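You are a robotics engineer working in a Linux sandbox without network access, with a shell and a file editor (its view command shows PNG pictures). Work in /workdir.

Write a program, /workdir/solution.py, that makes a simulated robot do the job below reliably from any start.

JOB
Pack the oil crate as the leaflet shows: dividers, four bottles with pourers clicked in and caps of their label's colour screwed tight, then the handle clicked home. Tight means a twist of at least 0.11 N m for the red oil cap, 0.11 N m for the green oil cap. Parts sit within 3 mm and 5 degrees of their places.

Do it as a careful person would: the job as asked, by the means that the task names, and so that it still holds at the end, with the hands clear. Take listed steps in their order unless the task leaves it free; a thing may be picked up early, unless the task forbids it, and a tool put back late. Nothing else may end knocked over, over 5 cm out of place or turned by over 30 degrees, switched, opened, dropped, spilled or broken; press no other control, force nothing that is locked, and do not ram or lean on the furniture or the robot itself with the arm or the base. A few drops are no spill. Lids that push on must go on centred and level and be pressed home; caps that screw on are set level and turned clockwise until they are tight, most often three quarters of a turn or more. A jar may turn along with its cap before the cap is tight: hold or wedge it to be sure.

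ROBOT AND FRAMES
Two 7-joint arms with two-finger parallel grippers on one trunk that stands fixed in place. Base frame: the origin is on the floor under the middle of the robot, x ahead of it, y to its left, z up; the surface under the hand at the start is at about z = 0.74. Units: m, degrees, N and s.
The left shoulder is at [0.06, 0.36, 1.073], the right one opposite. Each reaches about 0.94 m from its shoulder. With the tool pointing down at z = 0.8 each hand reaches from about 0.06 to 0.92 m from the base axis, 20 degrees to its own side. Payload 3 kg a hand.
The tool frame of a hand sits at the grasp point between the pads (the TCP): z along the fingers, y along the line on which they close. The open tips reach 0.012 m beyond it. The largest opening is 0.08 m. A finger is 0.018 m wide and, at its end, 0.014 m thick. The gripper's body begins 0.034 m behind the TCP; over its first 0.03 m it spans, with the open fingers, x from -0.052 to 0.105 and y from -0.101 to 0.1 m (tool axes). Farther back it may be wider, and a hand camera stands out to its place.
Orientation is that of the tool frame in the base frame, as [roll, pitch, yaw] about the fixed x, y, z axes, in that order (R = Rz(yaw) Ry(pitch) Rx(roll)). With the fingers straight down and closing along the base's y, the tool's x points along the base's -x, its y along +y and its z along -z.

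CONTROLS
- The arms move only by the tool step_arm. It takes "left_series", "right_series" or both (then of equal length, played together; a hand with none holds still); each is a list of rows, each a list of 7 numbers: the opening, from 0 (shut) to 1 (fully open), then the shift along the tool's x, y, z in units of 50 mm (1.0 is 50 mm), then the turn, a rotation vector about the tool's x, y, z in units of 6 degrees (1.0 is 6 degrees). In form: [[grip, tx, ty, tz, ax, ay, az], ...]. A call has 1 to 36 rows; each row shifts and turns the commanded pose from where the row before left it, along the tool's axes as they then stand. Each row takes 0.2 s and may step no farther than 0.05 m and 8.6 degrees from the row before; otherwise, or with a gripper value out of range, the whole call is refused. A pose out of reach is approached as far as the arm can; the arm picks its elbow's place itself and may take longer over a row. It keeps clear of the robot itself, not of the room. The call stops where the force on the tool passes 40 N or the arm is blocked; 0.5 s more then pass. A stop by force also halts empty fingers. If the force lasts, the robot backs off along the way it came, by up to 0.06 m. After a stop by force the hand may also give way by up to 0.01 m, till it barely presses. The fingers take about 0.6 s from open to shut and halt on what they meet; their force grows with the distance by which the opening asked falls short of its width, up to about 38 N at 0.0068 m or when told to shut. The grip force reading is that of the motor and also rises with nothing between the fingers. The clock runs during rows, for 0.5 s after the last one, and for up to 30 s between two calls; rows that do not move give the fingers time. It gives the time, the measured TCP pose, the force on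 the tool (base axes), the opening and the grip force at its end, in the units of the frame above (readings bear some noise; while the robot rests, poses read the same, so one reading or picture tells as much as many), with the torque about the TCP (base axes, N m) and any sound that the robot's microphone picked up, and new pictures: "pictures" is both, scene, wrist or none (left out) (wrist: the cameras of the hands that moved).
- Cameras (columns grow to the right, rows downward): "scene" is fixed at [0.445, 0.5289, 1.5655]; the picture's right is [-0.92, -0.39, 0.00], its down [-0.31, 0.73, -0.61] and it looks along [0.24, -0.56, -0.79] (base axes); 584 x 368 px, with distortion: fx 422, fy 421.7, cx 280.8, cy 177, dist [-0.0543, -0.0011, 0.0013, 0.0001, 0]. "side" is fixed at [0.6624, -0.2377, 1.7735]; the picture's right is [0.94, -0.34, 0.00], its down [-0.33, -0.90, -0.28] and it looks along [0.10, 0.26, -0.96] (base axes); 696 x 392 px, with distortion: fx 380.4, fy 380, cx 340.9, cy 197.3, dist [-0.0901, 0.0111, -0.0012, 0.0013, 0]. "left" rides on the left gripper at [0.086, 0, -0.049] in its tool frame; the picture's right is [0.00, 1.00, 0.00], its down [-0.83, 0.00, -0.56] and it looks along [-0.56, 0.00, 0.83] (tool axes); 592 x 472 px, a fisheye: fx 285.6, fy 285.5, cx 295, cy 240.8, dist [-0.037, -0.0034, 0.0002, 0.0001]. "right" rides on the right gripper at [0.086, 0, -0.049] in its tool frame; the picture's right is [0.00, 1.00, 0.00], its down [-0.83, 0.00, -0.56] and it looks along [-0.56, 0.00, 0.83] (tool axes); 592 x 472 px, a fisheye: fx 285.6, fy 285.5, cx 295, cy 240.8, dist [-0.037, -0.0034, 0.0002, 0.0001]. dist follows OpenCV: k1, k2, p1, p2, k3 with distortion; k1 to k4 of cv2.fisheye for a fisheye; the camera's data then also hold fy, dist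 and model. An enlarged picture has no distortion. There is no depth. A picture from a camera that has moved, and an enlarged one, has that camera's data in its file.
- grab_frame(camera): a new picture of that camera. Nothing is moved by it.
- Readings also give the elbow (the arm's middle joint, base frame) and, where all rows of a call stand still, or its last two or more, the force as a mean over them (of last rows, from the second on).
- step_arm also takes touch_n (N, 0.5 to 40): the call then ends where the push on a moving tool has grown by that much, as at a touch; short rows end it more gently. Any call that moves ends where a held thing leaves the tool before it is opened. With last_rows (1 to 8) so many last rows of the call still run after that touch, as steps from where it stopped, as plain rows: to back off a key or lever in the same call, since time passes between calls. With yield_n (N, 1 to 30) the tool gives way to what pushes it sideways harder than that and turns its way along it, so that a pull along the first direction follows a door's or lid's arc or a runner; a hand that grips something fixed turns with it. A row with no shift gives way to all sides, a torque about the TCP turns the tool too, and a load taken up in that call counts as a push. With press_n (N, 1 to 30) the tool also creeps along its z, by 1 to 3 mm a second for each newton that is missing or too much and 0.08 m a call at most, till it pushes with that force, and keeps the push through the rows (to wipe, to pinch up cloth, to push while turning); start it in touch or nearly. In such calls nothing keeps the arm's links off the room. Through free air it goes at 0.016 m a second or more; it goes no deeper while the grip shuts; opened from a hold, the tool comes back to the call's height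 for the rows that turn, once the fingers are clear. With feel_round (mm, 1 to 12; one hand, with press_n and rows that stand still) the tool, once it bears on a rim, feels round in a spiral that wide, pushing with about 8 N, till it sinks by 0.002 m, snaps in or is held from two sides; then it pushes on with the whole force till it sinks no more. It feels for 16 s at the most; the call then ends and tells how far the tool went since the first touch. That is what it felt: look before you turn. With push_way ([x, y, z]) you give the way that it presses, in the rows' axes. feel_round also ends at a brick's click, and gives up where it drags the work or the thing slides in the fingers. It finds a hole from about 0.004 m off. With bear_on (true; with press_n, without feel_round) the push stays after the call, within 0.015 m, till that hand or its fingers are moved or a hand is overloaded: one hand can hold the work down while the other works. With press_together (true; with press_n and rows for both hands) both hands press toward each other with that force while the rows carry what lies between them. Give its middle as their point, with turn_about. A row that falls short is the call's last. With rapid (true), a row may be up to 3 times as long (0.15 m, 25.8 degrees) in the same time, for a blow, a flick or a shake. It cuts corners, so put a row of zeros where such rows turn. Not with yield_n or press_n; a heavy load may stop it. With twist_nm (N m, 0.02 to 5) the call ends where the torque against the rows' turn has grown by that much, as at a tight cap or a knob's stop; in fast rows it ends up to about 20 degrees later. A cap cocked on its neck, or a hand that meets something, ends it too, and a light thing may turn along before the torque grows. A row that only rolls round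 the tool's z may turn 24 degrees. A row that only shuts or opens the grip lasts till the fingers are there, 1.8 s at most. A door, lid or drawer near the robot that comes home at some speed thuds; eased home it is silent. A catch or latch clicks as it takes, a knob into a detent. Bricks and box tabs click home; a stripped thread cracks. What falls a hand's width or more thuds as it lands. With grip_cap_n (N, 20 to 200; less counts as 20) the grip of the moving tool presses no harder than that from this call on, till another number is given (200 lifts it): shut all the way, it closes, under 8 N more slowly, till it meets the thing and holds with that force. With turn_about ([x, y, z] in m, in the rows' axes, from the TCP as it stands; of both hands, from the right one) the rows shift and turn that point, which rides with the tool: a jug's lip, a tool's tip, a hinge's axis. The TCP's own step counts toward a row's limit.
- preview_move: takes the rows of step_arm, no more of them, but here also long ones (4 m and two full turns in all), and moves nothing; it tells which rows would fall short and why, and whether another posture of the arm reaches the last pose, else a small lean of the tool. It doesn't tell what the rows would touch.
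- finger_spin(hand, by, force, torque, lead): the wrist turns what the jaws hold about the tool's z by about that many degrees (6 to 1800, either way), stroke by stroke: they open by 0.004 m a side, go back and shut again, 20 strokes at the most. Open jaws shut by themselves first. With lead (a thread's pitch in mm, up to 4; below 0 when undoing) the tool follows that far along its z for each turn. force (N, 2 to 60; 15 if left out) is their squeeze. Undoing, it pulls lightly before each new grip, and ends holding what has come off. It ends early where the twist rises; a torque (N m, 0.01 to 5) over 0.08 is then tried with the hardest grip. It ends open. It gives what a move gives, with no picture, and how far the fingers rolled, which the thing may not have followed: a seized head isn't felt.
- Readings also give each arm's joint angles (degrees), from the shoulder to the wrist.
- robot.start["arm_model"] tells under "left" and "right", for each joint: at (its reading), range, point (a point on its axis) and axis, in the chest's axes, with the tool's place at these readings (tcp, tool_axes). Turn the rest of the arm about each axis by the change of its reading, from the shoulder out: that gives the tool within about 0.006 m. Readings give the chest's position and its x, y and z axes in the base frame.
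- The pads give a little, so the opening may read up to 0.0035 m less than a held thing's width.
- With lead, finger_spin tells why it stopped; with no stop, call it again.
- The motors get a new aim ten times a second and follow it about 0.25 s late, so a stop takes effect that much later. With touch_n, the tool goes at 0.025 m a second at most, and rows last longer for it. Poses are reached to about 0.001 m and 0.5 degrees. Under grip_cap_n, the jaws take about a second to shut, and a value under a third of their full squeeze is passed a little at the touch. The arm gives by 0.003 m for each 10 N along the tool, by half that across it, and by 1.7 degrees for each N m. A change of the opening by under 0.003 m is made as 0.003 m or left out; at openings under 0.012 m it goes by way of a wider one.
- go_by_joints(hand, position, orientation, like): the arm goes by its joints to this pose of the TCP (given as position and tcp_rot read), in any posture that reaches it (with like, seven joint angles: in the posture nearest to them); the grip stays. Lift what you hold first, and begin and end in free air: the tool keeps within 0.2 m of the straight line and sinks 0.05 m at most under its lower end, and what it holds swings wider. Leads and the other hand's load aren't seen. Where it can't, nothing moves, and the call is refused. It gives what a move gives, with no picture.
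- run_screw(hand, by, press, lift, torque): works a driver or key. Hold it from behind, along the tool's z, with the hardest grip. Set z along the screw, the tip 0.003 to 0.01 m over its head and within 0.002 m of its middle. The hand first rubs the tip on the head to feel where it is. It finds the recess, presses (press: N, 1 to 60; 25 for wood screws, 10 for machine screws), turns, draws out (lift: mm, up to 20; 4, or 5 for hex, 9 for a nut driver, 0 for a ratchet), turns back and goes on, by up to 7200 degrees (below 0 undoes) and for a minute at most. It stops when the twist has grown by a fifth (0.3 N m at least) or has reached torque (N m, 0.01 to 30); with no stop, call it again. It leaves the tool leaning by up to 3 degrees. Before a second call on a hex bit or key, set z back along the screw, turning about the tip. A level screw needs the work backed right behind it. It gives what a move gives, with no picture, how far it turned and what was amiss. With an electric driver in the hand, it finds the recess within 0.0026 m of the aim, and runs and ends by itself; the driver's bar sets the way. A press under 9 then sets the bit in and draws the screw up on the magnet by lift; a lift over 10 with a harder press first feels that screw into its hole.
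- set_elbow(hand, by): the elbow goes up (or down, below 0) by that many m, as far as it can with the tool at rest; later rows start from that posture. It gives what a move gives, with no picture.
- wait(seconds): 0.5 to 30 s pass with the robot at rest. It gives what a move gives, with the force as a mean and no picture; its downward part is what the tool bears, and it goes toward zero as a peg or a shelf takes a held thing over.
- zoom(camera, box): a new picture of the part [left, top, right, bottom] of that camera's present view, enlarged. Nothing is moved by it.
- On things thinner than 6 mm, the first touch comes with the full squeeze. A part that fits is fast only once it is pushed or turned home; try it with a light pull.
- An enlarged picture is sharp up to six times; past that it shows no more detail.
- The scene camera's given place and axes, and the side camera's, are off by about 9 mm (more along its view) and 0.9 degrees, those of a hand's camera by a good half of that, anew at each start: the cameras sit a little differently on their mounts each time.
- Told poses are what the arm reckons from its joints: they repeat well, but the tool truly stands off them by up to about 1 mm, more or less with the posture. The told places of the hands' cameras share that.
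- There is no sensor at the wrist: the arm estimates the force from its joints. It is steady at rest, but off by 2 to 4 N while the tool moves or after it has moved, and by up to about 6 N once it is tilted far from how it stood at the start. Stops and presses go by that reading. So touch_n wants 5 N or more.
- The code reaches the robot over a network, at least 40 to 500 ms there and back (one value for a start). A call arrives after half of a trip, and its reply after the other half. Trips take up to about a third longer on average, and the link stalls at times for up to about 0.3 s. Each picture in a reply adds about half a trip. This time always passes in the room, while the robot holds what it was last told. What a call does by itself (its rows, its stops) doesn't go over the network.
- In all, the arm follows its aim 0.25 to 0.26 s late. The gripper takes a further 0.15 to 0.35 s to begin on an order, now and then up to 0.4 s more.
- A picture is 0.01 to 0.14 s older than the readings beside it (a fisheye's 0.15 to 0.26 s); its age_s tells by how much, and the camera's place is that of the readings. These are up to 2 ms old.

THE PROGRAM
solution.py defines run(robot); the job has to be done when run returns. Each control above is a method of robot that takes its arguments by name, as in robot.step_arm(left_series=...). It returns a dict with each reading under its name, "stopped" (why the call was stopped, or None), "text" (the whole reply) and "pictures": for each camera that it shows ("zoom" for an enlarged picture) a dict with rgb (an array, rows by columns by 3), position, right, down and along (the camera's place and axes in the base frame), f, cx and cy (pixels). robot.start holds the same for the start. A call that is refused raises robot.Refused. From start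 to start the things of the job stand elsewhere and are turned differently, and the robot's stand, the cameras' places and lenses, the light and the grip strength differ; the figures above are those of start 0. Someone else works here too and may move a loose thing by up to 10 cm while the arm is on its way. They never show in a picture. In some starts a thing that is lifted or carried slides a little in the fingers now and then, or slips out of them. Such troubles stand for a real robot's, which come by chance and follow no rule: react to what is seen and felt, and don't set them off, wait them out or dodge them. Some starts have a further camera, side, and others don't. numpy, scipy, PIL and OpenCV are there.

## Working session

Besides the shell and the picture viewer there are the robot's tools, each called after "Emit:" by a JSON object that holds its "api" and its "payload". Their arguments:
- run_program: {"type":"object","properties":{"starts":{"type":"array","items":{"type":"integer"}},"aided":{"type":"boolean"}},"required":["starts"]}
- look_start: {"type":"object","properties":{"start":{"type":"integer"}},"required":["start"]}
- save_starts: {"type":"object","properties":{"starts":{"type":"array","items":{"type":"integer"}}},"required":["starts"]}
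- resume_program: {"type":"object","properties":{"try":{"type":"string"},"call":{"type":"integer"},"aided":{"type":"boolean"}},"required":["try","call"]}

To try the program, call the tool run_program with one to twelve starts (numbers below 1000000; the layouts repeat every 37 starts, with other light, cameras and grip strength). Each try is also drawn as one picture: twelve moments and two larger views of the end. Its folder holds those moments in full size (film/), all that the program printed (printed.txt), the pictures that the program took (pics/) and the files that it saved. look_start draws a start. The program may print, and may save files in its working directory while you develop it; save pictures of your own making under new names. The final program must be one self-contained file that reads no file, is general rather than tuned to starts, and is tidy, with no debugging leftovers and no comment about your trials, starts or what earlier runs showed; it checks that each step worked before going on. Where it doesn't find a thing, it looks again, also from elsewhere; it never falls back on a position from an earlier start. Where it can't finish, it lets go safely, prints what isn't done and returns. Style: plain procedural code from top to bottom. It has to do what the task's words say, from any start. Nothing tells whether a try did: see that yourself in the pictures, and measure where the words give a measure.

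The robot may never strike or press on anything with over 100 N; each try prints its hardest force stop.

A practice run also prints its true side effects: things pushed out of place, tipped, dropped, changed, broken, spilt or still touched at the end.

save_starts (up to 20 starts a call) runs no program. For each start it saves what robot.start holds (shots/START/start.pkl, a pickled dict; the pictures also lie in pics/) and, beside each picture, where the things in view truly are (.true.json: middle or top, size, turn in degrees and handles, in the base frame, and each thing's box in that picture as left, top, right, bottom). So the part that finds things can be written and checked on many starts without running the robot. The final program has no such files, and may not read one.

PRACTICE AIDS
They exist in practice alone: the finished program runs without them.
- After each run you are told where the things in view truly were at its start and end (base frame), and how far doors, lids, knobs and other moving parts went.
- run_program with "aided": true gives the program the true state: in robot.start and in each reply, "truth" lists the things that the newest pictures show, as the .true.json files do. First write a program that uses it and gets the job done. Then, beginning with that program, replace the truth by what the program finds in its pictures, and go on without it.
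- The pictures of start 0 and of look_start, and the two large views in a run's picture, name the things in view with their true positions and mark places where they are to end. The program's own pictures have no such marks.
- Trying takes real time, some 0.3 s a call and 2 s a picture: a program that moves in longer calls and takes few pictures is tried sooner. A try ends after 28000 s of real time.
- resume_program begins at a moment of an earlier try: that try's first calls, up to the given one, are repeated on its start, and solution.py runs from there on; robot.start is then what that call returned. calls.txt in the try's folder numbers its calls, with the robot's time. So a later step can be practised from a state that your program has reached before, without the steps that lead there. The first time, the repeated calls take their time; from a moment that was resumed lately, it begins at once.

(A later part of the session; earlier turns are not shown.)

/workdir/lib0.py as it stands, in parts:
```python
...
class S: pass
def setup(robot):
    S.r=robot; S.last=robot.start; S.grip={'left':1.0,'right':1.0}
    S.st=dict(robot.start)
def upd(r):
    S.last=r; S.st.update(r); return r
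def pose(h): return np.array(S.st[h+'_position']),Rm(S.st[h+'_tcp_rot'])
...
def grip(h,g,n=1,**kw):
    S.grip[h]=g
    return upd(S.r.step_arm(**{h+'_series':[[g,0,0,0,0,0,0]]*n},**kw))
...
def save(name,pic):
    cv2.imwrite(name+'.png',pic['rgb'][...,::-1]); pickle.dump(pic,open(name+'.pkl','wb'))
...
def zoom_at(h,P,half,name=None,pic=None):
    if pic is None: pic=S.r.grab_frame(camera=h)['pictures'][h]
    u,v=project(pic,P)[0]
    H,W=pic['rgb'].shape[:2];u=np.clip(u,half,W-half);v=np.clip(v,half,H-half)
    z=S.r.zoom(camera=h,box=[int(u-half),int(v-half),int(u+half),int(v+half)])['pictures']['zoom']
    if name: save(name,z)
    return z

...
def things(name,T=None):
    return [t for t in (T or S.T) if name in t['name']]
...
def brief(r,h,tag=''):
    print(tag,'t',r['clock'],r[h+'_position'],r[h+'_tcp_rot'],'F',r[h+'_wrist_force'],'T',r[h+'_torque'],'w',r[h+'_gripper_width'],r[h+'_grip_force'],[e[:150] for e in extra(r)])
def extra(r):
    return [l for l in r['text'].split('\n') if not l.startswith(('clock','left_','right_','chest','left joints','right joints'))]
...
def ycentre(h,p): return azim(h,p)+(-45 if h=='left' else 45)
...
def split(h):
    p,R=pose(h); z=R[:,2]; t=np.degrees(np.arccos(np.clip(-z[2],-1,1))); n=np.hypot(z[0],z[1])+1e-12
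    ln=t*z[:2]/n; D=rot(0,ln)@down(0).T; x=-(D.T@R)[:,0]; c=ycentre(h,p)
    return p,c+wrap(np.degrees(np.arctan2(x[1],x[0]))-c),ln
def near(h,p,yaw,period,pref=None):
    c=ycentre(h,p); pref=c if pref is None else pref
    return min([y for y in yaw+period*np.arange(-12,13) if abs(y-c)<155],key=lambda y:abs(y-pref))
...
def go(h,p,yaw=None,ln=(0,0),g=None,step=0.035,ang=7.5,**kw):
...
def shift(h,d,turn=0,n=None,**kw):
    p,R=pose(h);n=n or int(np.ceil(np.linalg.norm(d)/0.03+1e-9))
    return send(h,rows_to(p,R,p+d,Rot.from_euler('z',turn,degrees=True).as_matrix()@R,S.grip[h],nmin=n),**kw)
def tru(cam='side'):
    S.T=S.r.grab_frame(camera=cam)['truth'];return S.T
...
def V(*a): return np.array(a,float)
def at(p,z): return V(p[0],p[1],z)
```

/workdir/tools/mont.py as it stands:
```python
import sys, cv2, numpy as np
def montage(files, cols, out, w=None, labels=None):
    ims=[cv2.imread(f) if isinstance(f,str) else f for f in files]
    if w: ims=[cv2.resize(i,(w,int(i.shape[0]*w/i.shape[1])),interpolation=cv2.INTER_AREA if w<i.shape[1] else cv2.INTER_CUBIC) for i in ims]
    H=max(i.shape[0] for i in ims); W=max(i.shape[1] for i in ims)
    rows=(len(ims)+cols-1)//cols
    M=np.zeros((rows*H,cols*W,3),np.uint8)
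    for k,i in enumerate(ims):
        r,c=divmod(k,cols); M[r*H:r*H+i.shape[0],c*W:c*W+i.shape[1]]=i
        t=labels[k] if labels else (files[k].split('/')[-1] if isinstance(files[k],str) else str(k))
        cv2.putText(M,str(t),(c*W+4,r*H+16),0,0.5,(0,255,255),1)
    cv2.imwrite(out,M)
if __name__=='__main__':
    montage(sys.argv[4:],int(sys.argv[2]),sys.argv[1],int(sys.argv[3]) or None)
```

View /workdir/view/b.png

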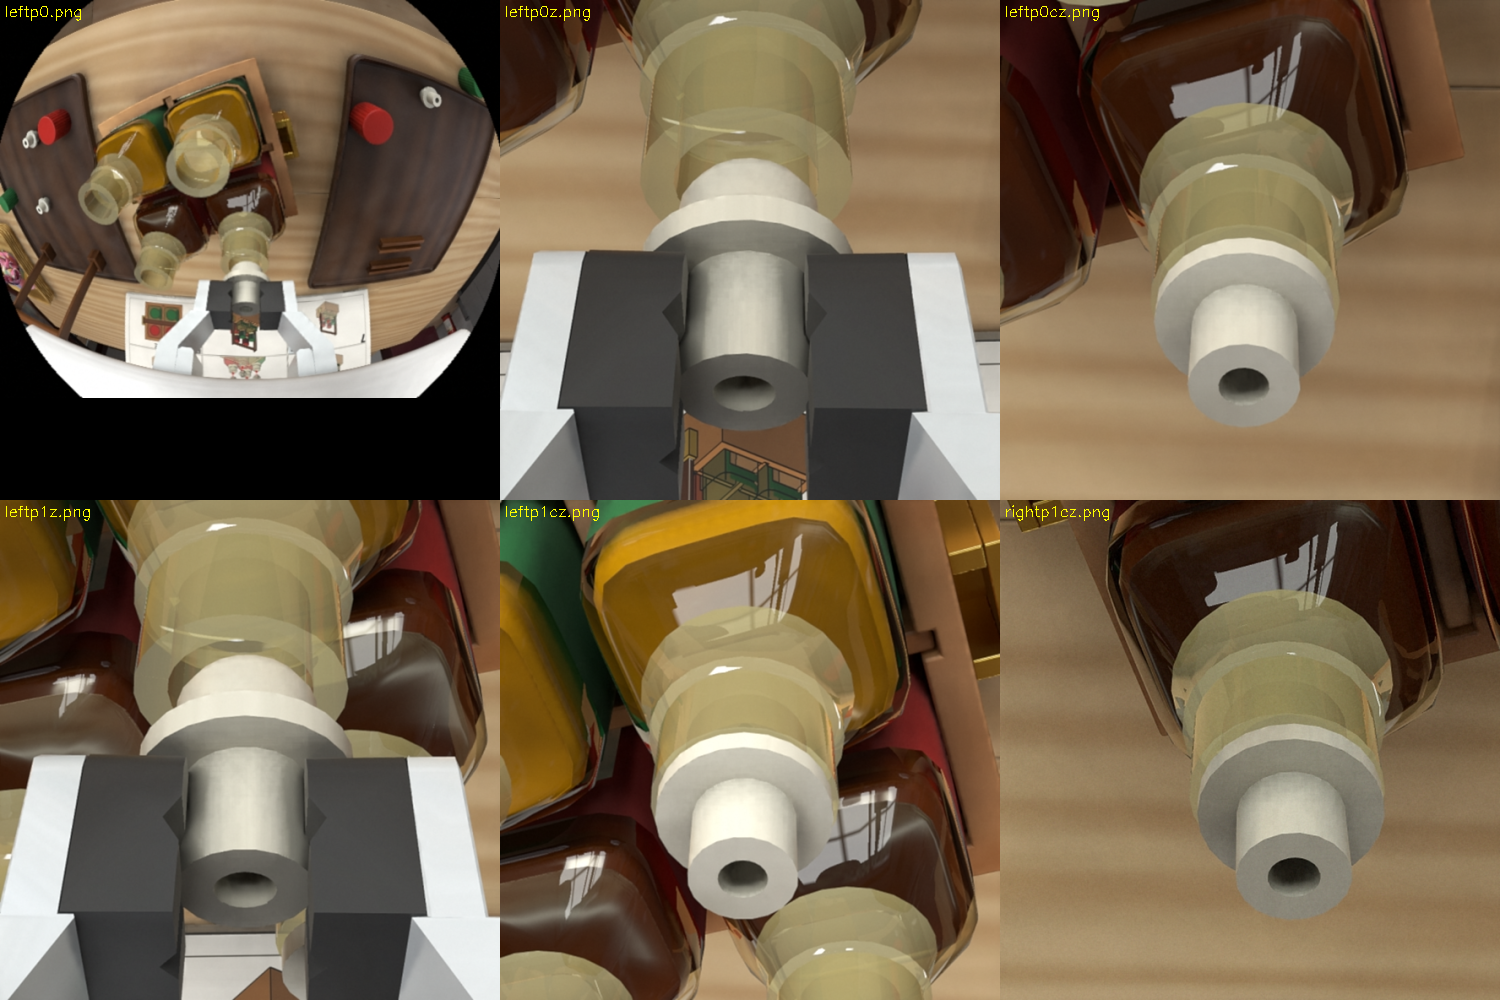

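```bash
cd /workdir; cat > exp3.py <<'E'
def hz(h,name,P=(0,0,0.02),half=110):
    pic=S.r.grab_frame(camera=h)['pictures'][h];save(name,pic);p,R=pose(h)
    zoom_at(h,p+R@V(*P),half,name+'z',pic)
HOME={'left':[0.45,0.4,1.1],'right':[0.45,-0.4,1.1]}
def run(robot):
    setup(robot); upd(robot.wait(seconds=0.5)); tru('side')
    B=things('bottle');P=things('oil cap');H=things('handle')[0];C=things('gift')[0]
    h='left'
    for b in things('sesame'):
        q=at(b['centre'],0.895)
        go(h,at(q,0.95),0,g=0.3);go(h,q);grip(h,0)
        r=upd(robot.step_arm(left_series=[[0,0,0,0,0,0,0]]*10,press_n=30));brief(r,h,'press');print(r.keys())
        brief(grip(h,0.3),h,'open');shift(h,V(0,0,0.05))
    for h in ('left','right'):
        sg=1 if h=='left' else -1
        for k,(bn,cn) in enumerate((('sesame','red'),('perilla','green'))):
            b=max(things(bn),key=lambda t:sg*t['centre'][1])
            t=max(things(cn+' oil cap'),key=lambda t:sg*t['centre'][1])
            p=at(t['centre'],t['foot_top_z'][1]-0.003)
            go(h,at(p,0.95),0,g=0.65);go(h,p);brief(grip(h,0),h,'grip');go(h,at(p,0.94))
            y=near(h,p,0,1,ycentre(h,b['centre'])+140)
            q=at(b['centre'],0.876+0.045)
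            go(h,at(q,0.94),y);go(h,q,y);go(h,q,y);hz(h,f'{h}c{k}',(0,0,0.02),70)
            brief(shift(h,V(0,0,-0.04),n=12,touch_n=6),h,'touch')
            if k==0:
                r=upd(robot.finger_spin(hand=h,by=720,force=20,torque=0.15,lead=3));brief(r,h,'spin');print(extra(r))
            else:
                for i in range(12):
                    r=upd(robot.step_arm(**{h+'_series':[[0,0,0,0,0,0,1.2]]*3},press_n=5,twist_nm=0.15));brief(r,h,' turn')
                    if r['stopped']:break
                brief(upd(robot.wait(seconds=0.5)),h,'wait')
            grip(h,0.5);shift(h,V(0,0,0.05));hz(h,f'{h}c{k}c',(0,0,0.07),60)
        go(h,HOME[h],0)
    print([(t['name'],t['centre'],t['yaw'],t['tilt'],t['foot_top_z']) for t in tru('side') if 'cap' in t['name'] or 'pourer' in t['name']])
E
cat lib0.py exp3.py > solution.py
```

```text
(no output)
```

Emit:
{"api": "resume_program", "payload": {"try": "010_start20", "call": 196, "aided": true}}

```text
start 20: the program ran to its end; ended at 478 s after 91 calls; force stops 0; side effects: none; picture: runs/011_start20/film.png
truly, at the start (base frame, m): oil gift crate middle [0.611, 0.033, 0.773], turned -73.0 degrees; slotted divider middle [0.745, 0.285, 0.773], turned -90.0 degrees; slotted divider middle [0.79, 0.285, 0.773], turned -90.0 degrees; sesame oil bottle middle [0.668, 0.378, 0.809], turned -88.0 degrees; sesame oil bottle middle [0.592, -0.256, 0.809], turned 147.0 degrees; perilla oil bottle middle [0.676, 0.26, 0.809], turned 145.0 degrees; perilla oil bottle middle [0.662, -0.129, 0.809], turned -98.0 degrees; oil pourer middle [0.6, 0.313, 0.756], turned -90.0 degrees; red oil cap middle [0.582, 0.179, 0.76], turned -50.0 degrees; oil pourer middle [0.677, -0.224, 0.756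], turned -104.0 degrees; red oil cap middle [0.57, -0.14, 0.76], turned -90.0 degrees; oil pourer middle [0.544, 0.25, 0.756], turned -147.0 degrees; green oil cap middle [0.503, 0.326, 0.755], turned 65.0 degrees; oil pourer middle [0.578, -0.198, 0.756], turned 103.0 degrees; green oil cap middle [0.665, -0.332, 0.76], turned -120.0 degrees; crate handle middle [0.78, -0.225, 0.825], turned -90.0 degrees
truly, at the end (base frame, m): oil gift crate middle [0.611, 0.034, 0.773], turned -73.0 degrees; slotted divider middle [0.611, 0.034, 0.776], turned -73.0 degrees; slotted divider middle [0.611, 0.034, 0.776], turned -163.0 degrees; sesame oil bottle middle [0.629, 0.067, 0.812], turned -73.0 degrees; sesame oil bottle middle [0.644, 0.016, 0.812], turned 103.0 degrees; perilla oil bottle middle [0.577, 0.051, 0.812], turned 107.0 degrees; perilla oil bottle middle [0.593, 0.001, 0.812], turned -74.0 degrees; red oil cap middle [0.629, 0.067, 0.884], turned -44.0 degrees; oil pourer middle [0.593, 0.001, 0.879], turned -105.0 degrees; red oil cap middle [0.644, 0.016, 0.882], turned -75.0 degrees; green oil cap middle [0.577, 0.051, 0.886], turned 178.0 degrees; oil pourer middle [0.644, 0.016, 0.879], turned 100.0 degrees; green oil cap middle [0.593, 0.001, 0.888], turned -149.0 degrees; crate handle middle [0.78, -0.225, 0.825], turned -90.0 degrees; divider tray middle [0.675, 0.285, 0.748], turned -90.0 degrees
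6, 0.7, 3.3] T [-0.22, -0.06, -0.11] w 0.0314 36.6 []
 turn t 369.6 [0.5773, 0.0509, 0.8976] [-179.7, 0.2, -24.2] F [1.7, 0.7, 5.4] T [-0.07, 0.11, -0.04] w 0.0314 37.3 []
 turn t 370.8 [0.5772, 0.0512, 0.8974] [180.0, 0.2, -45.8] F [1.4, -0.6, 2.4] T [-0.13, 0.14, -0.07] w 0.0314 36.7 []
 turn t 372.0 [0.5768, 0.0514, 0.8973] [-179.9, 0.0, -67.4] F [2.8, -0.4, 2.7] T [-0.31, 0.08, -0.16] w 0.0314 37.2 []
wait t 373.1 [0.5769, 0.0516, 0.8976] [-179.9, 0.0, -67.3] F [2.4, -0.4, 2.2] T [-0.33, 0.07, -0.15] w 0.0314 37.4 []
grip t 389.4 [0.5697, -0.14, 0.772] [179.9, -0.3, 179.9] F [0.8, -2.5, 0.2] T [0.29, -0.24, 0.05] w 0.0314 36.5 []
touch t 397.0 [0.6442, 0.0158, 0.9001] [179.9, -0.1, -168.2] F [0.9, -1.1, 1.2] T [0.08, -0.21, -0.04] w 0.0314 37.6 ["stopped in row 8 (right hand): the force on the tool changed by as much as was asked; the commanded pose now lies on the row's line, as far along as t"]
spin t 450.6 [0.6445, 0.0152, 0.8949] [179.8, -0.4, -168.2] F [0.5, -1.4, 0.3] T [0.13, -0.37, -0.1] w 0.0483 0.0 ['fingers rolled: 720.0', 'strokes: 6']
['fingers rolled: 720.0', 'strokes: 6']
grip t 459.3 [0.6657, -0.3319, 0.7724] [-180.0, -0.1, 179.8] F [0.6, -1.3, 1.3] T [0.22, -0.19, -0.08] w 0.0314 37.2 []
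touch t 468.0 [0.5932, -0.0006, 0.9004] [-179.8, -0.3, -168.0] F [1.1, -1.6, 1.4] T [0.16, -0.16, -0.13] w 0.0314 36.7 ["stopped in row 9 (right hand): the force on the tool changed by as much as was asked; the commanded pose now lies on the row's line, as far along as t"]
 turn t 469.7 [0.593, -0.0003, 0.9002] [-179.8, -0.2, 170.6] F [-0.1, -2.2, 4.5] T [0.13, -0.25, -0.17] w 0.0314 37.0 []
 turn t 471.1 [0.5929, -0.0001, 0.9001] [-179.9, 0.0, 152.7] F [0.5, -0.5, 1.4] T [0.12, -0.19, -0.08] w 0.0314 37.5 ['stopped in row 3 (right hand): the torque grew by the amount asked; the commanded pose is now the measured one']
wait t 472.2 [0.593, -0.0001, 0.9001] [-179.9, 0.0, 152.7] F [0.5, -0.7, 1.0] T [0.14, -0.2, -0.07] w 0.0314 37.6 []
[('oil pourer', [0.629, 0.067, 0.879], -91.0, 0, [0.867, 0.89]), ('red oil cap', [0.629, 0.067, 0.884], -44.0, 0, [0.869, 0.899]), ('oil pourer', [0.593, 0.001, 0.879], -105.0, 0, [0.867, 0.89]), ('red oil cap', [0.644, 0.016, 0.882], -75.0, 0, [0.867, 0.897]), ('oil pourer', [0.577, 0.051, 0.879], -136.0, 0, [0.867, 0.89]), ('green oil cap', [0.577, 0.051, 0.886], 178.0, 0, [0.871, 0.901]), ('oil pourer', [0.644, 0.016, 0.879], 100.0, 0, [0.867, 0.89]), ('green oil cap', [0.593, 0.001, 0.888], -149.0, 0, [0.873, 0.903])]
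```

```bash
cd /workdir; cat runs/011_start20/printed.txt | cut -c1-330
```

```text
press t 268.5 [0.6302, 0.0666, 0.8923] [-179.5, 1.0, 180.0] F [-5.9, 4.6, 31.9] T [-0.01, 0.14, 0.01] w 0.0118 37.0 ['heard: snap']
dict_keys(['stopped', 'text', 'clock', 'left_position', 'left_tcp_rot', 'left_wrist_force', 'left_mean force', 'left_torque', 'left_gripper_width', 'left_grip_force', 'left_joint angles', 'left_elbow', 'right_position', 'right_tcp_rot', 'right_wrist_force', 'right_mean force', 'right_torque', 'right_gripper_width', 'right_grip_f
open t 270.4 [0.6304, 0.0666, 0.8925] [-179.5, 0.9, 180.0] F [1.5, 1.7, 0.3] T [-0.13, 0.0, -0.04] w 0.0237 0.0 []
press t 278.0 [0.6457, 0.0141, 0.892] [-179.8, 0.7, -179.9] F [-5.0, 4.6, 30.3] T [0.15, 0.21, -0.12] w 0.0115 36.9 ['heard: snap']
dict_keys(['stopped', 'text', 'clock', 'left_position', 'left_tcp_rot', 'left_wrist_force', 'left_mean force', 'left_torque', 'left_gripper_width', 'left_grip_force', 'left_joint angles', 'left_elbow', 'right_position', 'right_tcp_rot', 'right_wrist_force', 'right_mean force', 'right_torque', 'right_gripper_width', 'right_grip_f
open t 280.9 [0.6464, 0.0131, 0.8928] [-179.9, -0.2, -179.9] F [0.8, 0.3, 0.6] T [0.01, 0.24, -0.08] w 0.0237 0.0 []
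grip t 286.8 [0.5827, 0.1796, 0.7721] [-179.9, 0.1, -179.9] F [0.7, 1.6, 0.9] T [-0.21, 0.05, -0.04] w 0.0307 37.3 []
touch t 294.0 [0.629, 0.0678, 0.9058] [179.6, -0.1, -168.3] F [1.3, 1.0, 0.6] T [0.02, 0.25, 0.06] w 0.0307 37.0 ["stopped in row 7 (left hand): the force on the tool changed by as much as was asked; the commanded pose now lies on the row's line, as far along as th"]
spin t 337.2 [0.6292, 0.0664, 0.9002] [-179.3, 0.3, 11.6] F [1.2, 0.4, 2.0] T [-0.04, 0.07, 0.06] w 0.0477 0.0 ['fingers rolled: 720.0', 'strokes: 5']
['fingers rolled: 720.0', 'strokes: 5']
grip t 348.7 [0.5023, 0.3258, 0.7664] [-179.9, 0.1, -179.8] F [1.7, 0.5, 1.2] T [0.0, 0.28, -0.04] w 0.0314 37.2 []
touch t 356.9 [0.5772, 0.052, 0.9051] [180.0, 0.2, -168.1] F [0.4, 1.3, 1.1] T [-0.06, 0.06, -0.09] w 0.0314 37.5 ["stopped in row 7 (left hand): the force on the tool changed by as much as was asked; the commanded pose now lies on the row's line, as far along as th"]
 turn t 358.5 [0.5773, 0.0513, 0.9021] [179.9, 0.1, 170.6] F [2.4, 0.6, 4.8] T [-0.12, 0.09, -0.06] w 0.0314 36.8 []
 turn t 359.8 [0.5769, 0.0517, 0.8995] [-180.0, -0.1, 148.7] F [-0.6, 1.8, 6.2] T [-0.22, 0.07, -0.02] w 0.0314 37.3 []
 turn t 361.0 [0.5769, 0.0519, 0.8992] [179.9, -0.1, 127.1] F [-0.2, 1.2, 4.4] T [-0.11, 0.14, -0.04] w 0.0314 37.1 []
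 turn t 362.2 [0.5776, 0.0518, 0.8992] [179.9, -0.3, 105.3] F [0.1, 3.3, 6.4] T [-0.06, 0.26, -0.07] w 0.0314 36.9 []
 turn t 363.4 [0.5778, 0.0518, 0.899] [179.9, -0.4, 84.0] F [0.7, 1.3, 4.9] T [0.03, -0.1, -0.05] w 0.0314 36.9 []
 turn t 364.7 [0.5776, 0.0518, 0.8988] [180.0, -0.6, 62.1] F [3.2, 1.5, 2.5] T [-0.14, -0.01, -0.07] w 0.0314 36.8 []
 turn t 365.9 [0.5782, 0.0519, 0.8983] [-179.9, -0.2, 40.6] F [3.2, 3.7, 5.2] T [-0.2, -0.05, -0.05] w 0.0314 37.0 []
 turn t 367.1 [0.5777, 0.0516, 0.8981] [-179.9, -0.3, 19.0] F [4.7, 1.8, 2.8] T [-0.29, -0.06, -0.16] w 0.0314 37.2 []
 turn t 368.3 [0.5773, 0.0515, 0.8981] [-179.8, -0.1, -2.4] F [4.6, 0.7, 3.3] T [-0.22, -0.06, -0.11] w 0.0314 36.6 []
 turn t 369.6 [0.5773, 0.0509, 0.8976] [-179.7, 0.2, -24.2] F [1.7, 0.7, 5.4] T [-0.07, 0.11, -0.04] w 0.0314 37.3 []
 turn t 370.8 [0.5772, 0.0512, 0.8974] [180.0, 0.2, -45.8] F [1.4, -0.6, 2.4] T [-0.13, 0.14, -0.07] w 0.0314 36.7 []
 turn t 372.0 [0.5768, 0.0514, 0.8973] [-179.9, 0.0, -67.4] F [2.8, -0.4, 2.7] T [-0.31, 0.08, -0.16] w 0.0314 37.2 []
wait t 373.1 [0.5769, 0.0516, 0.8976] [-179.9, 0.0, -67.3] F [2.4, -0.4, 2.2] T [-0.33, 0.07, -0.15] w 0.0314 37.4 []
grip t 389.4 [0.5697, -0.14, 0.772] [179.9, -0.3, 179.9] F [0.8, -2.5, 0.2] T [0.29, -0.24, 0.05] w 0.0314 36.5 []
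touch t 397.0 [0.6442, 0.0158, 0.9001] [179.9, -0.1, -168.2] F [0.9, -1.1, 1.2] T [0.08, -0.21, -0.04] w 0.0314 37.6 ["stopped in row 8 (right hand): the force on the tool changed by as much as was asked; the commanded pose now lies on the row's line, as far along as t"]
spin t 450.6 [0.6445, 0.0152, 0.8949] [179.8, -0.4, -168.2] F [0.5, -1.4, 0.3] T [0.13, -0.37, -0.1] w 0.0483 0.0 ['fingers rolled: 720.0', 'strokes: 6']
['fingers rolled: 720.0', 'strokes: 6']
grip t 459.3 [0.6657, -0.3319, 0.7724] [-180.0, -0.1, 179.8] F [0.6, -1.3, 1.3] T [0.22, -0.19, -0.08] w 0.0314 37.2 []
touch t 468.0 [0.5932, -0.0006, 0.9004] [-179.8, -0.3, -168.0] F [1.1, -1.6, 1.4] T [0.16, -0.16, -0.13] w 0.0314 36.7 ["stopped in row 9 (right hand): the force on the tool changed by as much as was asked; the commanded pose now lies on the row's line, as far along as t"]
 turn t 469.7 [0.593, -0.0003, 0.9002] [-179.8, -0.2, 170.6] F [-0.1, -2.2, 4.5] T [0.13, -0.25, -0.17] w 0.0314 37.0 []
 turn t 471.1 [0.5929, -0.0001, 0.9001] [-179.9, 0.0, 152.7] F [0.5, -0.5, 1.4] T [0.12, -0.19, -0.08] w 0.0314 37.5 ['stopped in row 3 (right hand): the torque grew by the amount asked; the commanded pose is now the measured one']
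wait t 472.2 [0.593, -0.0001, 0.9001] [-179.9, 0.0, 152.7] F [0.5, -0.7, 1.0] T [0.14, -0.2, -0.07] w 0.0314 37.6 []
[('oil pourer', [0.629, 0.067, 0.879], -91.0, 0, [0.867, 0.89]), ('red oil cap', [0.629, 0.067, 0.884], -44.0, 0, [0.869, 0.899]), ('oil pourer', [0.593, 0.001, 0.879], -105.0, 0, [0.867, 0.89]), ('red oil cap', [0.644, 0.016, 0.882], -75.0, 0, [0.867, 0.897]), ('oil pourer', [0.577, 0.051, 0.879], -136.0, 0, [0.867, 0.89]), ('g
```

```bash
cd /workdir; cat > exp4.py <<'E'
def hz(h,name,P=(0,0,0.02),half=110):
    pic=S.r.grab_frame(camera=h)['pictures'][h];save(name,pic);p,R=pose(h)
    zoom_at(h,p+R@V(*P),half,name+'z',pic)
HOME={'left':[0.45,0.4,1.1],'right':[0.45,-0.4,1.1]}
def rep(): print([(t['name'][:7],t['centre'],t['yaw']) for t in tru('side') if 'cap' in t['name'] or 'bottle' in t['name'] or 'gift' in t['name']])
def run(robot):
    setup(robot); upd(robot.wait(seconds=0.5)); tru('side')
    P=things('oil cap');H=things('handle')[0];C=things('gift')[0]
    h='right'
    for t,tq in zip(P,(0.12,0.2,0.3,0.6)):
        p=at(t['centre'],t['foot_top_z'][1]-0.002)
        go(h,at(p,0.95),30,g=0.5);go(h,p);
        r=upd(robot.finger_spin(hand=h,by=1400,force=20,torque=tq,lead=3));brief(r,h,f'spin {tq}');print({k:v for k,v in r.items() if k[:4] not in('left','righ','ches','text','trut')})
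        grip(h,0.5);shift(h,V(0,0,0.05));rep()
    hz(h,'caps',(0,0,0.07),90)
    C=things('gift')[0]
    p=at(H['centre'],0.895);y=near(h,p,H['yaw'],180,60)
    go(h,at(p,0.97),y,g=0.5);go(h,p);brief(grip(h,0),h,'handle');brief(go(h,at(p,0.99)),h);hz(h,'h0',(0,0,0.1),150)
    y=near(h,p,C['yaw'],180,y)
    go(h,at(p,1.07));go(h,at(C['centre'],1.07),y);go(h,at(C['centre'],0.96),y);go(h,at(C['centre'],0.96),y);hz(h,'h1',(0.06,0,0.15),50)
    brief(shift(h,V(0,0,-0.06),n=20,touch_n=6),h,'touch');hz(h,'h2',(0.06,0,0.15),50)
E
cat lib0.py exp4.py > solution.py; tail -1 runs/011_start20/calls.txt
```

```text
287 478.3 s grab_frame
```

Emit:
{"api": "resume_program", "payload": {"try": "011_start20", "call": 287, "aided": true}}

```text
start 20: the program ran to its end; ended at 763 s after 43 calls; force stops 0; side effects: oil handle is still touched; picture: runs/012_start20/film.png
truly, at the start (base frame, m): oil gift crate middle [0.611, 0.033, 0.773], turned -73.0 degrees; slotted divider middle [0.745, 0.285, 0.773], turned -90.0 degrees; slotted divider middle [0.79, 0.285, 0.773], turned -90.0 degrees; sesame oil bottle middle [0.668, 0.378, 0.809], turned -88.0 degrees; sesame oil bottle middle [0.592, -0.256, 0.809], turned 147.0 degrees; perilla oil bottle middle [0.676, 0.26, 0.809], turned 145.0 degrees; perilla oil bottle middle [0.662, -0.129, 0.809], turned -98.0 degrees; oil pourer middle [0.6, 0.313, 0.756], turned -90.0 degrees; red oil cap middle [0.582, 0.179, 0.76], turned -50.0 degrees; oil pourer middle [0.677, -0.224, 0.756], turned -104.0 degrees; red oil cap middle [0.57, -0.14, 0.76], turned -90.0 degrees; oil pourer middle [0.544, 0.25, 0.756], turned -147.0 degrees; green oil cap middle [0.503, 0.326, 0.755], turned 65.0 degrees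; oil pourer middle [0.578, -0.198, 0.756], turned 103.0 degrees; green oil cap middle [0.665, -0.332, 0.76], turned -120.0 degrees; crate handle middle [0.78, -0.225, 0.825], turned -90.0 degrees
truly, at the end (base frame, m): oil gift crate middle [0.623, 0.017, 0.773], turned -113.0 degrees; sesame oil bottle middle [0.658, 0.031, 0.812], turned -113.0 degrees; sesame oil bottle middle [0.637, -0.018, 0.812], turned 66.0 degrees; perilla oil bottle middle [0.61, 0.052, 0.812], turned 67.0 degrees; perilla oil bottle middle [0.589, 0.003, 0.812], turned -116.0 degrees; oil pourer middle [0.658, 0.031, 0.879], turned -131.0 degrees; red oil cap middle [0.658, 0.031, 0.879], turned 23.0 degrees; oil pourer middle [0.589, 0.003, 0.879], turned -147.0 degrees; red oil cap middle [0.637, -0.018, 0.879], turned -119.0 degrees; oil pourer middle [0.61, 0.052, 0.879], turned -175.0 degrees; green oil cap middle [0.61, 0.052, 0.879], turned 11.0 degrees; oil pourer middle [0.637, -0.018, 0.879], turned 63.0 degrees; green oil cap middle [0.589, 0.003, 0.879], turned -150.0 degrees; crate handle middle [0.622, 0.017, 0.88], turned -113.0 degrees; handle tray middle [0.675, -0.225, 0.752], turned -90.0 degrees; divider tray middle [0.675, 0.285, 0.748], turned -90.0 degrees
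 to the torque asked for', 'clock': 581.4, 'fingers rolled': 362.0, 'strokes': 5, 'pictures': {}}
[('oil gif', [0.608, 0.034, 0.773], -74.0), ('sesame ', [0.627, 0.066, 0.812], -74.0), ('sesame ', [0.642, 0.015, 0.812], 104.0), ('perilla', [0.575, 0.053, 0.812], 106.0), ('perilla', [0.59, 0.002, 0.812], -75.0), ('red oil', [0.627, 0.066, 0.879], 62.0), ('red oil', [0.642, 0.015, 0.879], -81.0), ('green o', [0.575, 0.053, 0.886], 147.0), ('green o', [0.59, 0.002, 0.888], -161.0)]
spin 0.3 t 661.9 [0.5755, 0.0509, 0.895] [179.9, -0.3, -120.7] F [0.5, -1.4, 0.8] T [0.04, -0.22, -0.04] w 0.0486 0.1 ['fingers rolled: 865.0', 'strokes: 8', 'stopped: the twist at the wrist rose to the torque asked for']
{'stopped': 'the twist at the wrist rose to the torque asked for', 'clock': 661.9, 'fingers rolled': 865.0, 'strokes': 8, 'pictures': {}}
[('oil gif', [0.608, 0.034, 0.773], -75.0), ('sesame ', [0.627, 0.066, 0.812], -75.0), ('sesame ', [0.641, 0.015, 0.812], 104.0), ('perilla', [0.576, 0.053, 0.812], 103.0), ('perilla', [0.588, 0.001, 0.812], -75.0), ('red oil', [0.627, 0.066, 0.879], 61.0), ('red oil', [0.641, 0.015, 0.879], -81.0), ('green o', [0.576, 0.053, 0.879], 46.0), ('green o', [0.588, 0.001, 0.886], 72.0)]
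spin 0.6 t 743.9 [0.5901, 0.002, 0.8945] [-179.8, 0.2, 164.6] F [0.7, -1.4, -0.1] T [-0.03, -0.15, -0.09] w 0.0483 0.0 ['fingers rolled: 920.0', 'strokes: 8', 'stopped: it turns too hard, or the strokes slip, at about 0.50 N m']
{'stopped': 'it turns too hard, or the strokes slip, at about 0.50 N m', 'clock': 743.9, 'fingers rolled': 920.0, 'strokes': 8, 'pictures': {}}
[('oil gif', [0.623, 0.017, 0.773], -113.0), ('sesame ', [0.658, 0.031, 0.812], -113.0), ('sesame ', [0.637, -0.018, 0.812], 66.0), ('perilla', [0.61, 0.052, 0.812], 67.0), ('perilla', [0.589, 0.003, 0.812], -116.0), ('red oil', [0.658, 0.031, 0.879], 23.0), ('red oil', [0.637, -0.018, 0.879], -119.0), ('green o', [0.61, 0.052, 0.879], 11.0), ('green o', [0.589, 0.003, 0.879], -150.0)]
handle t 752.6 [0.7811, -0.2257, 0.8952] [-179.7, -0.1, -90.1] F [0.5, -0.8, -0.5] T [0.08, -0.15, 0.02] w 0.0128 36.6 []
 t 753.9 [0.78, -0.2253, 0.9891] [-179.8, -0.1, -90.1] F [0.1, -0.8, -0.7] T [0.01, -0.16, -0.13] w 0.0128 37.1 []
touch t 762.5 [0.6234, 0.0169, 0.9497] [180.0, -0.1, -113.4] F [1.1, -0.6, 0.3] T [0.11, -0.22, -0.06] w 0.0128 36.7 ["stopped in row 6 (right hand): the force on the tool changed by as much as was asked; the commanded pose now lies on the row's line, as far along as t"]
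```

```bash
cd /workdir; cat runs/012_start20/printed.txt | cut -c1-420
```

```text
spin 0.12 t 536.1 [0.6291, 0.0665, 0.8944] [-179.5, 0.4, -164.6] F [-0.2, -0.3, 1.0] T [0.02, -0.2, -0.11] w 0.0477 0.0 ['fingers rolled: 602.0', 'strokes: 6', 'stopped: the twist at the wrist rose to the torque asked for']
{'stopped': 'the twist at the wrist rose to the torque asked for', 'clock': 536.1, 'fingers rolled': 602.0, 'strokes': 6, 'pictures': {}}
[('oil gif', [0.61, 0.033, 0.773], -75.0), ('sesame ', [0.629, 0.066, 0.812], -75.0), ('sesame ', [0.642, 0.014, 0.812], 105.0), ('perilla', [0.577, 0.053, 0.812], 105.0), ('perilla', [0.591, 0.001, 0.812], -75.0), ('red oil', [0.629, 0.066, 0.879], 61.0), ('red oil', [0.642, 0.014, 0.882], -88.0), ('green o', [0.577, 0.053, 0.886], 146.0), ('green o', [0.591, 0.001, 0.888], -150.0)]
spin 0.2 t 581.4 [0.6422, 0.016, 0.8954] [-179.5, -0.1, -110.8] F [-0.6, -0.9, 0.5] T [0.08, -0.23, -0.11] w 0.0486 0.0 ['fingers rolled: 362.0', 'strokes: 5', 'stopped: the twist at the wrist rose to the torque asked for']
{'stopped': 'the twist at the wrist rose to the torque asked for', 'clock': 581.4, 'fingers rolled': 362.0, 'strokes': 5, 'pictures': {}}
[('oil gif', [0.608, 0.034, 0.773], -74.0), ('sesame ', [0.627, 0.066, 0.812], -74.0), ('sesame ', [0.642, 0.015, 0.812], 104.0), ('perilla', [0.575, 0.053, 0.812], 106.0), ('perilla', [0.59, 0.002, 0.812], -75.0), ('red oil', [0.627, 0.066, 0.879], 62.0), ('red oil', [0.642, 0.015, 0.879], -81.0), ('green o', [0.575, 0.053, 0.886], 147.0), ('green o', [0.59, 0.002, 0.888], -161.0)]
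spin 0.3 t 661.9 [0.5755, 0.0509, 0.895] [179.9, -0.3, -120.7] F [0.5, -1.4, 0.8] T [0.04, -0.22, -0.04] w 0.0486 0.1 ['fingers rolled: 865.0', 'strokes: 8', 'stopped: the twist at the wrist rose to the torque asked for']
{'stopped': 'the twist at the wrist rose to the torque asked for', 'clock': 661.9, 'fingers rolled': 865.0, 'strokes': 8, 'pictures': {}}
[('oil gif', [0.608, 0.034, 0.773], -75.0), ('sesame ', [0.627, 0.066, 0.812], -75.0), ('sesame ', [0.641, 0.015, 0.812], 104.0), ('perilla', [0.576, 0.053, 0.812], 103.0), ('perilla', [0.588, 0.001, 0.812], -75.0), ('red oil', [0.627, 0.066, 0.879], 61.0), ('red oil', [0.641, 0.015, 0.879], -81.0), ('green o', [0.576, 0.053, 0.879], 46.0), ('green o', [0.588, 0.001, 0.886], 72.0)]
spin 0.6 t 743.9 [0.5901, 0.002, 0.8945] [-179.8, 0.2, 164.6] F [0.7, -1.4, -0.1] T [-0.03, -0.15, -0.09] w 0.0483 0.0 ['fingers rolled: 920.0', 'strokes: 8', 'stopped: it turns too hard, or the strokes slip, at about 0.50 N m']
{'stopped': 'it turns too hard, or the strokes slip, at about 0.50 N m', 'clock': 743.9, 'fingers rolled': 920.0, 'strokes': 8, 'pictures': {}}
[('oil gif', [0.623, 0.017, 0.773], -113.0), ('sesame ', [0.658, 0.031, 0.812], -113.0), ('sesame ', [0.637, -0.018, 0.812], 66.0), ('perilla', [0.61, 0.052, 0.812], 67.0), ('perilla', [0.589, 0.003, 0.812], -116.0), ('red oil', [0.658, 0.031, 0.879], 23.0), ('red oil', [0.637, -0.018, 0.879], -119.0), ('green o', [0.61, 0.052, 0.879], 11.0), ('green o', [0.589, 0.003, 0.879], -150.0)]
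handle t 752.6 [0.7811, -0.2257, 0.8952] [-179.7, -0.1, -90.1] F [0.5, -0.8, -0.5] T [0.08, -0.15, 0.02] w 0.0128 36.6 []
 t 753.9 [0.78, -0.2253, 0.9891] [-179.8, -0.1, -90.1] F [0.1, -0.8, -0.7] T [0.01, -0.16, -0.13] w 0.0128 37.1 []
touch t 762.5 [0.6234, 0.0169, 0.9497] [180.0, -0.1, -113.4] F [1.1, -0.6, 0.3] T [0.11, -0.22, -0.06] w 0.0128 36.7 ["stopped in row 6 (right hand): the force on the tool changed by as much as was asked; the commanded pose now lies on the row's line, as far along as t"]
```

```bash
cd /workdir; python3 -c "
import sys; sys.path.insert(0,'tools')
from mont import *
b='runs/012_start20/'
montage([b+f+'.png' for f in ('capsz','h0','h0z','h1','h1z','h2z')],3,'view/b.png',500)
"; tail -1 runs/012_start20/calls.txt; ls -l --time-style=full-iso runs/*/solution.py runs/*/film.png | awk '{print $7,$9}' | tail -20
```

```text
330 762.8 s zoom
00:00:00.000000000 runs/004_start0/film.png
23:14:56.713330866 runs/004_start0/solution.py
00:00:00.000000000 runs/005_start0/film.png
23:17:06.262984608 runs/005_start0/solution.py
00:00:00.000000000 runs/005_start5/film.png
23:17:06.664681158 runs/005_start5/solution.py
00:00:00.000000000 runs/006_start31/film.png
23:19:46.277077792 runs/006_start31/solution.py
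00:00:00.000000000 runs/007_start31/film.png
23:20:57.971827003 runs/007_start31/solution.py
00:00:00.000000000 runs/008_start5/film.png
23:23:42.567477406 runs/008_start5/solution.py
00:00:00.000000000 runs/009_start20/film.png
23:26:30.062198256 runs/009_start20/solution.py
00:00:00.000000000 runs/010_start20/film.png
23:28:51.811591463 runs/010_start20/solution.py
00:00:00.000000000 runs/011_start20/film.png
23:32:38.719785561 runs/011_start20/solution.py
00:00:00.000000000 runs/012_start20/film.png
23:39:06.568272899 runs/012_start20/solution.py
```

View /workdir/view/b.png

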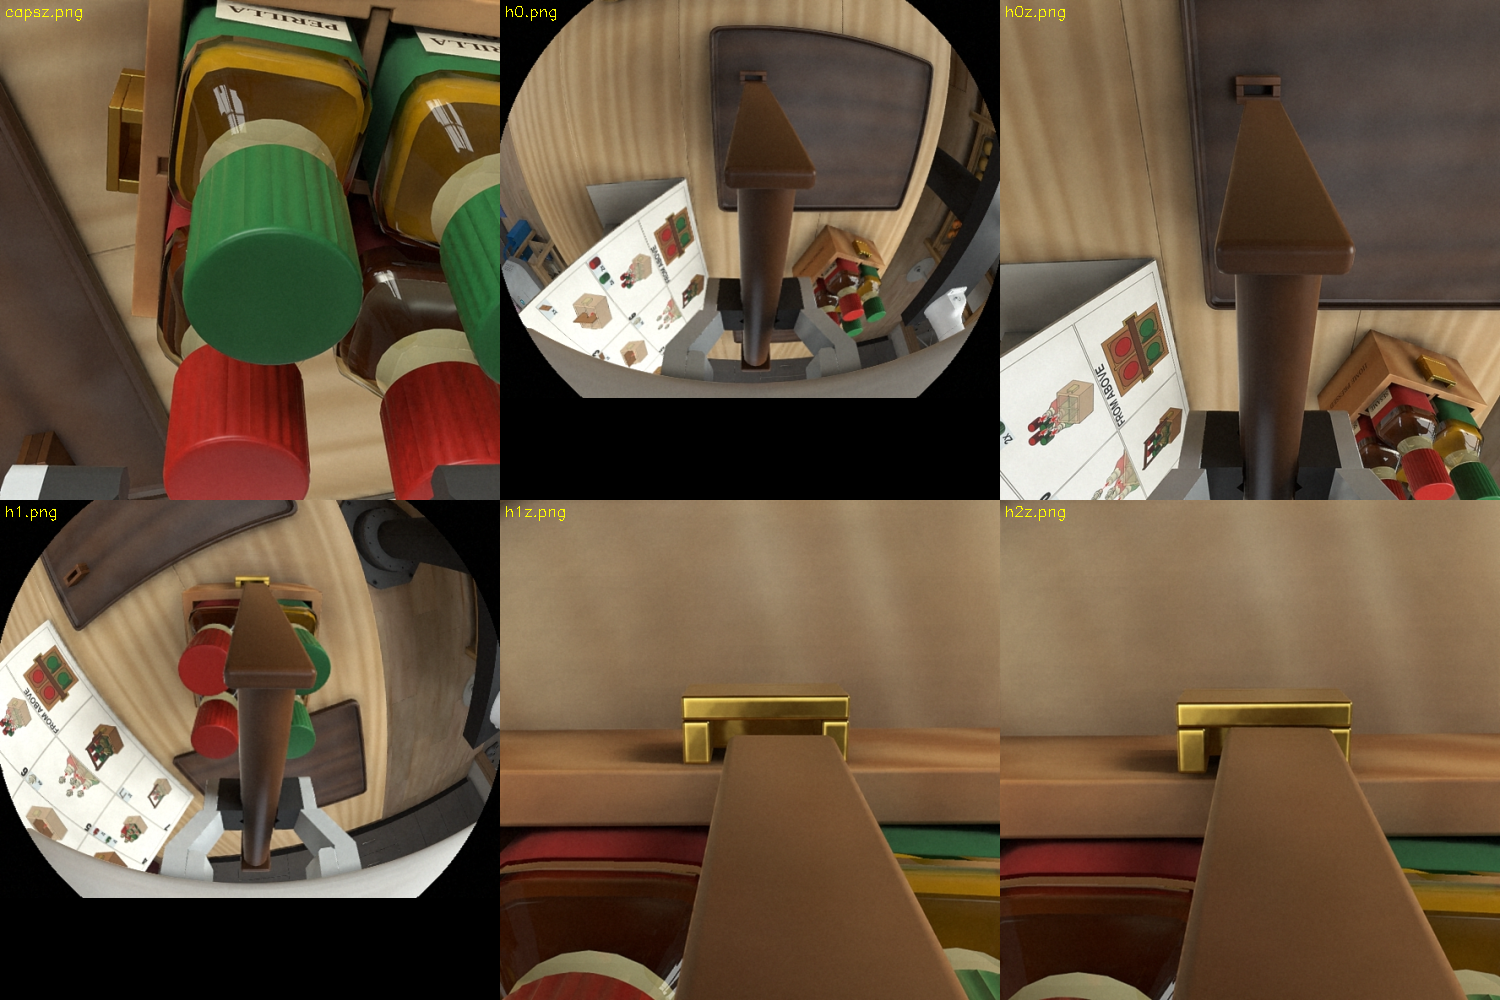

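```bash
cd /workdir; cat > exp5.py <<'E'
def hz(h,name,P=(0,0,0.02),half=110):
    pic=S.r.grab_frame(camera=h)['pictures'][h];save(name,pic);p,R=pose(h)
    zoom_at(h,p+R@V(*P),half,name+'z',pic)
def run(robot):
    setup(robot); h='right';S.grip[h]=0;upd(robot.wait(seconds=0.5))
    p,R=pose(h);y=split(h)[1]
    shift(h,V(0,0,0.003))
    for dy,da in ((-1.7,0),(-1.7,0.6),(-1.7,-0.6),(-2.7,0),(-1,0)):
        go(h,p+V(0,0,0.003)+R[:,1]*dy/1000,y+da)
        r=shift(h,V(0,0,-0.05),n=12,touch_n=7);brief(r,h,'touch')
        if pose(h)[0][2]<0.946:break
        shift(h,V(0,0,0.003))
    hz(h,'h3',(0.06,0,0.13),50)
    for i in range(14):
        r=shift(h,V(0,0,-0.002));brief(r,h,' push')
        if r[h+'_wrist_force'][2]>33:break
    r=upd(robot.step_arm(right_series=[[0,0,0,0,0,0,0]]*10,press_n=30));brief(r,h,'press')
    brief(grip(h,0.4),h,'open');shift(h,V(0,0,0.06));hz(h,'h4',(0.06,0,0.13),90)
    go(h,[0.45,-0.4,1.1],0)
E
cat lib0.py exp5.py > solution.py
```

```text
(no output)
```

Emit:
{"api": "resume_program", "payload": {"try": "012_start20", "call": 330, "aided": true}}

```text
start 20: the program ran to its end; ended at 788 s after 24 calls; force stops 0; side effects: none; picture: runs/013_start20/film.png
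truly, at the start (base frame, m): oil gift crate middle [0.611, 0.033, 0.773], turned -73.0 degrees; slotted divider middle [0.745, 0.285, 0.773], turned -90.0 degrees; slotted divider middle [0.79, 0.285, 0.773], turned -90.0 degrees; sesame oil bottle middle [0.668, 0.378, 0.809], turned -88.0 degrees; sesame oil bottle middle [0.592, -0.256, 0.809], turned 147.0 degrees; perilla oil bottle middle [0.676, 0.26, 0.809], turned 145.0 degrees; perilla oil bottle middle [0.662, -0.129, 0.809], turned -98.0 degrees; oil pourer middle [0.6, 0.313, 0.756], turned -90.0 degrees; red oil cap middle [0.582, 0.179, 0.76], turned -50.0 degrees; oil pourer middle [0.677, -0.224, 0.756], turned -104.0 degrees; red oil cap middle [0.57, -0.14, 0.76], turned -90.0 degrees; oil pourer middle [0.544, 0.25, 0.756], turned -147.0 degrees; green oil cap middle [0.503, 0.326, 0.755], turned 65.0 degrees; oil pourer middle [0.578, -0.198, 0.756], turned 103.0 degrees; green oil cap middle [0.665, -0.332, 0.76], turned -120.0 degrees; crate handle middle [0.78, -0.225, 0.825], turned -90.0 degrees
truly, at the end (base frame, m): oil gift crate middle [0.624, 0.018, 0.773], turned -113.0 degrees; slotted divider middle [0.625, 0.017, 0.776], turned -113.0 degrees; slotted divider middle [0.625, 0.018, 0.776], turned 157.0 degrees; sesame oil bottle middle [0.66, 0.031, 0.812], turned -113.0 degrees; sesame oil bottle middle [0.638, -0.017, 0.812], turned 66.0 degrees; perilla oil bottle middle [0.611, 0.053, 0.812], turned 67.0 degrees; perilla oil bottle middle [0.59, 0.003, 0.812], turned -116.0 degrees; red oil cap middle [0.66, 0.031, 0.879], turned 23.0 degrees; red oil cap middle [0.638, -0.017, 0.879], turned -119.0 degrees; green oil cap middle [0.611, 0.053, 0.879], turned 11.0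 degrees; green oil cap middle [0.59, 0.003, 0.879], turned -150.0 degrees; crate handle middle [0.624, 0.018, 0.856], turned -113.0 degrees; divider tray middle [0.675, 0.285, 0.748], turned -90.0 degrees
touch t 768.0 [0.6248, 0.0169, 0.9273] [180.0, 0.0, -113.4] F [-0.8, -0.7, 0.8] T [0.04, -0.39, -0.13] w 0.0128 37.7 ["stopped in row 9 (right hand): the force on the tool changed by as much as was asked; the commanded pose now lies on the row's line, as far along as t"]
 push t 769.3 [0.624, 0.0162, 0.9271] [-179.9, 0.2, -113.3] F [-0.5, -1.0, 2.7] T [0.09, -0.37, -0.14] w 0.0128 37.1 []
 push t 770.2 [0.6242, 0.0166, 0.927] [-179.9, 0.0, -113.3] F [-1.7, -2.2, 6.6] T [0.03, -0.31, -0.15] w 0.0128 37.4 []
 push t 771.0 [0.6244, 0.0169, 0.9269] [-179.9, 0.1, -113.3] F [-2.1, -2.1, 10.1] T [0.12, -0.36, -0.12] w 0.0128 36.8 []
 push t 771.8 [0.6244, 0.0168, 0.9269] [-179.8, 0.2, -113.3] F [-2.3, -1.8, 13.0] T [0.03, -0.33, -0.11] w 0.0128 36.6 []
 push t 772.6 [0.6251, 0.0169, 0.926] [-179.8, 0.3, -113.3] F [-1.6, -1.2, 15.2] T [-0.03, -0.35, -0.1] w 0.0125 36.9 []
 push t 773.5 [0.6258, 0.0174, 0.9253] [-179.7, 0.3, -113.3] F [-0.8, -1.5, 16.3] T [0.0, -0.3, -0.11] w 0.0125 37.3 []
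 push t 774.3 [0.6254, 0.0176, 0.9244] [-179.6, 0.4, -113.3] F [0.0, -1.1, 18.5] T [0.01, -0.29, -0.08] w 0.0125 37.0 []
 push t 775.1 [0.6246, 0.0172, 0.9236] [-179.6, 0.4, -113.3] F [-5.8, -3.2, 21.3] T [0.06, -0.29, -0.05] w 0.0125 36.8 ['heard: snap']
 push t 775.9 [0.6247, 0.0173, 0.9235] [-179.6, 0.4, -113.3] F [-5.9, -4.8, 24.6] T [0.03, -0.27, -0.07] w 0.0125 37.1 []
 push t 776.8 [0.6248, 0.0175, 0.9235] [-179.6, 0.5, -113.3] F [-7.0, -5.6, 27.9] T [0.04, -0.26, -0.06] w 0.0125 37.7 []
 push t 777.6 [0.625, 0.0176, 0.9234] [-179.5, 0.6, -113.3] F [-8.3, -6.5, 31.5] T [0.06, -0.24, -0.09] w 0.0125 36.7 []
 push t 778.4 [0.6251, 0.0177, 0.9233] [-179.4, 0.7, -113.3] F [-7.7, -5.3, 34.5] T [0.03, -0.25, -0.07] w 0.0125 36.9 []
press t 781.0 [0.6252, 0.0177, 0.9232] [-179.5, 0.7, -113.3] F [-5.9, -4.1, 29.0] T [0.05, -0.28, -0.05] w 0.0125 36.9 []
open t 783.1 [0.6244, 0.0174, 0.9233] [-179.4, 0.7, -113.3] F [0.1, -0.9, 0.2] T [0.01, -0.29, -0.07] w 0.0317 0.0 []
```

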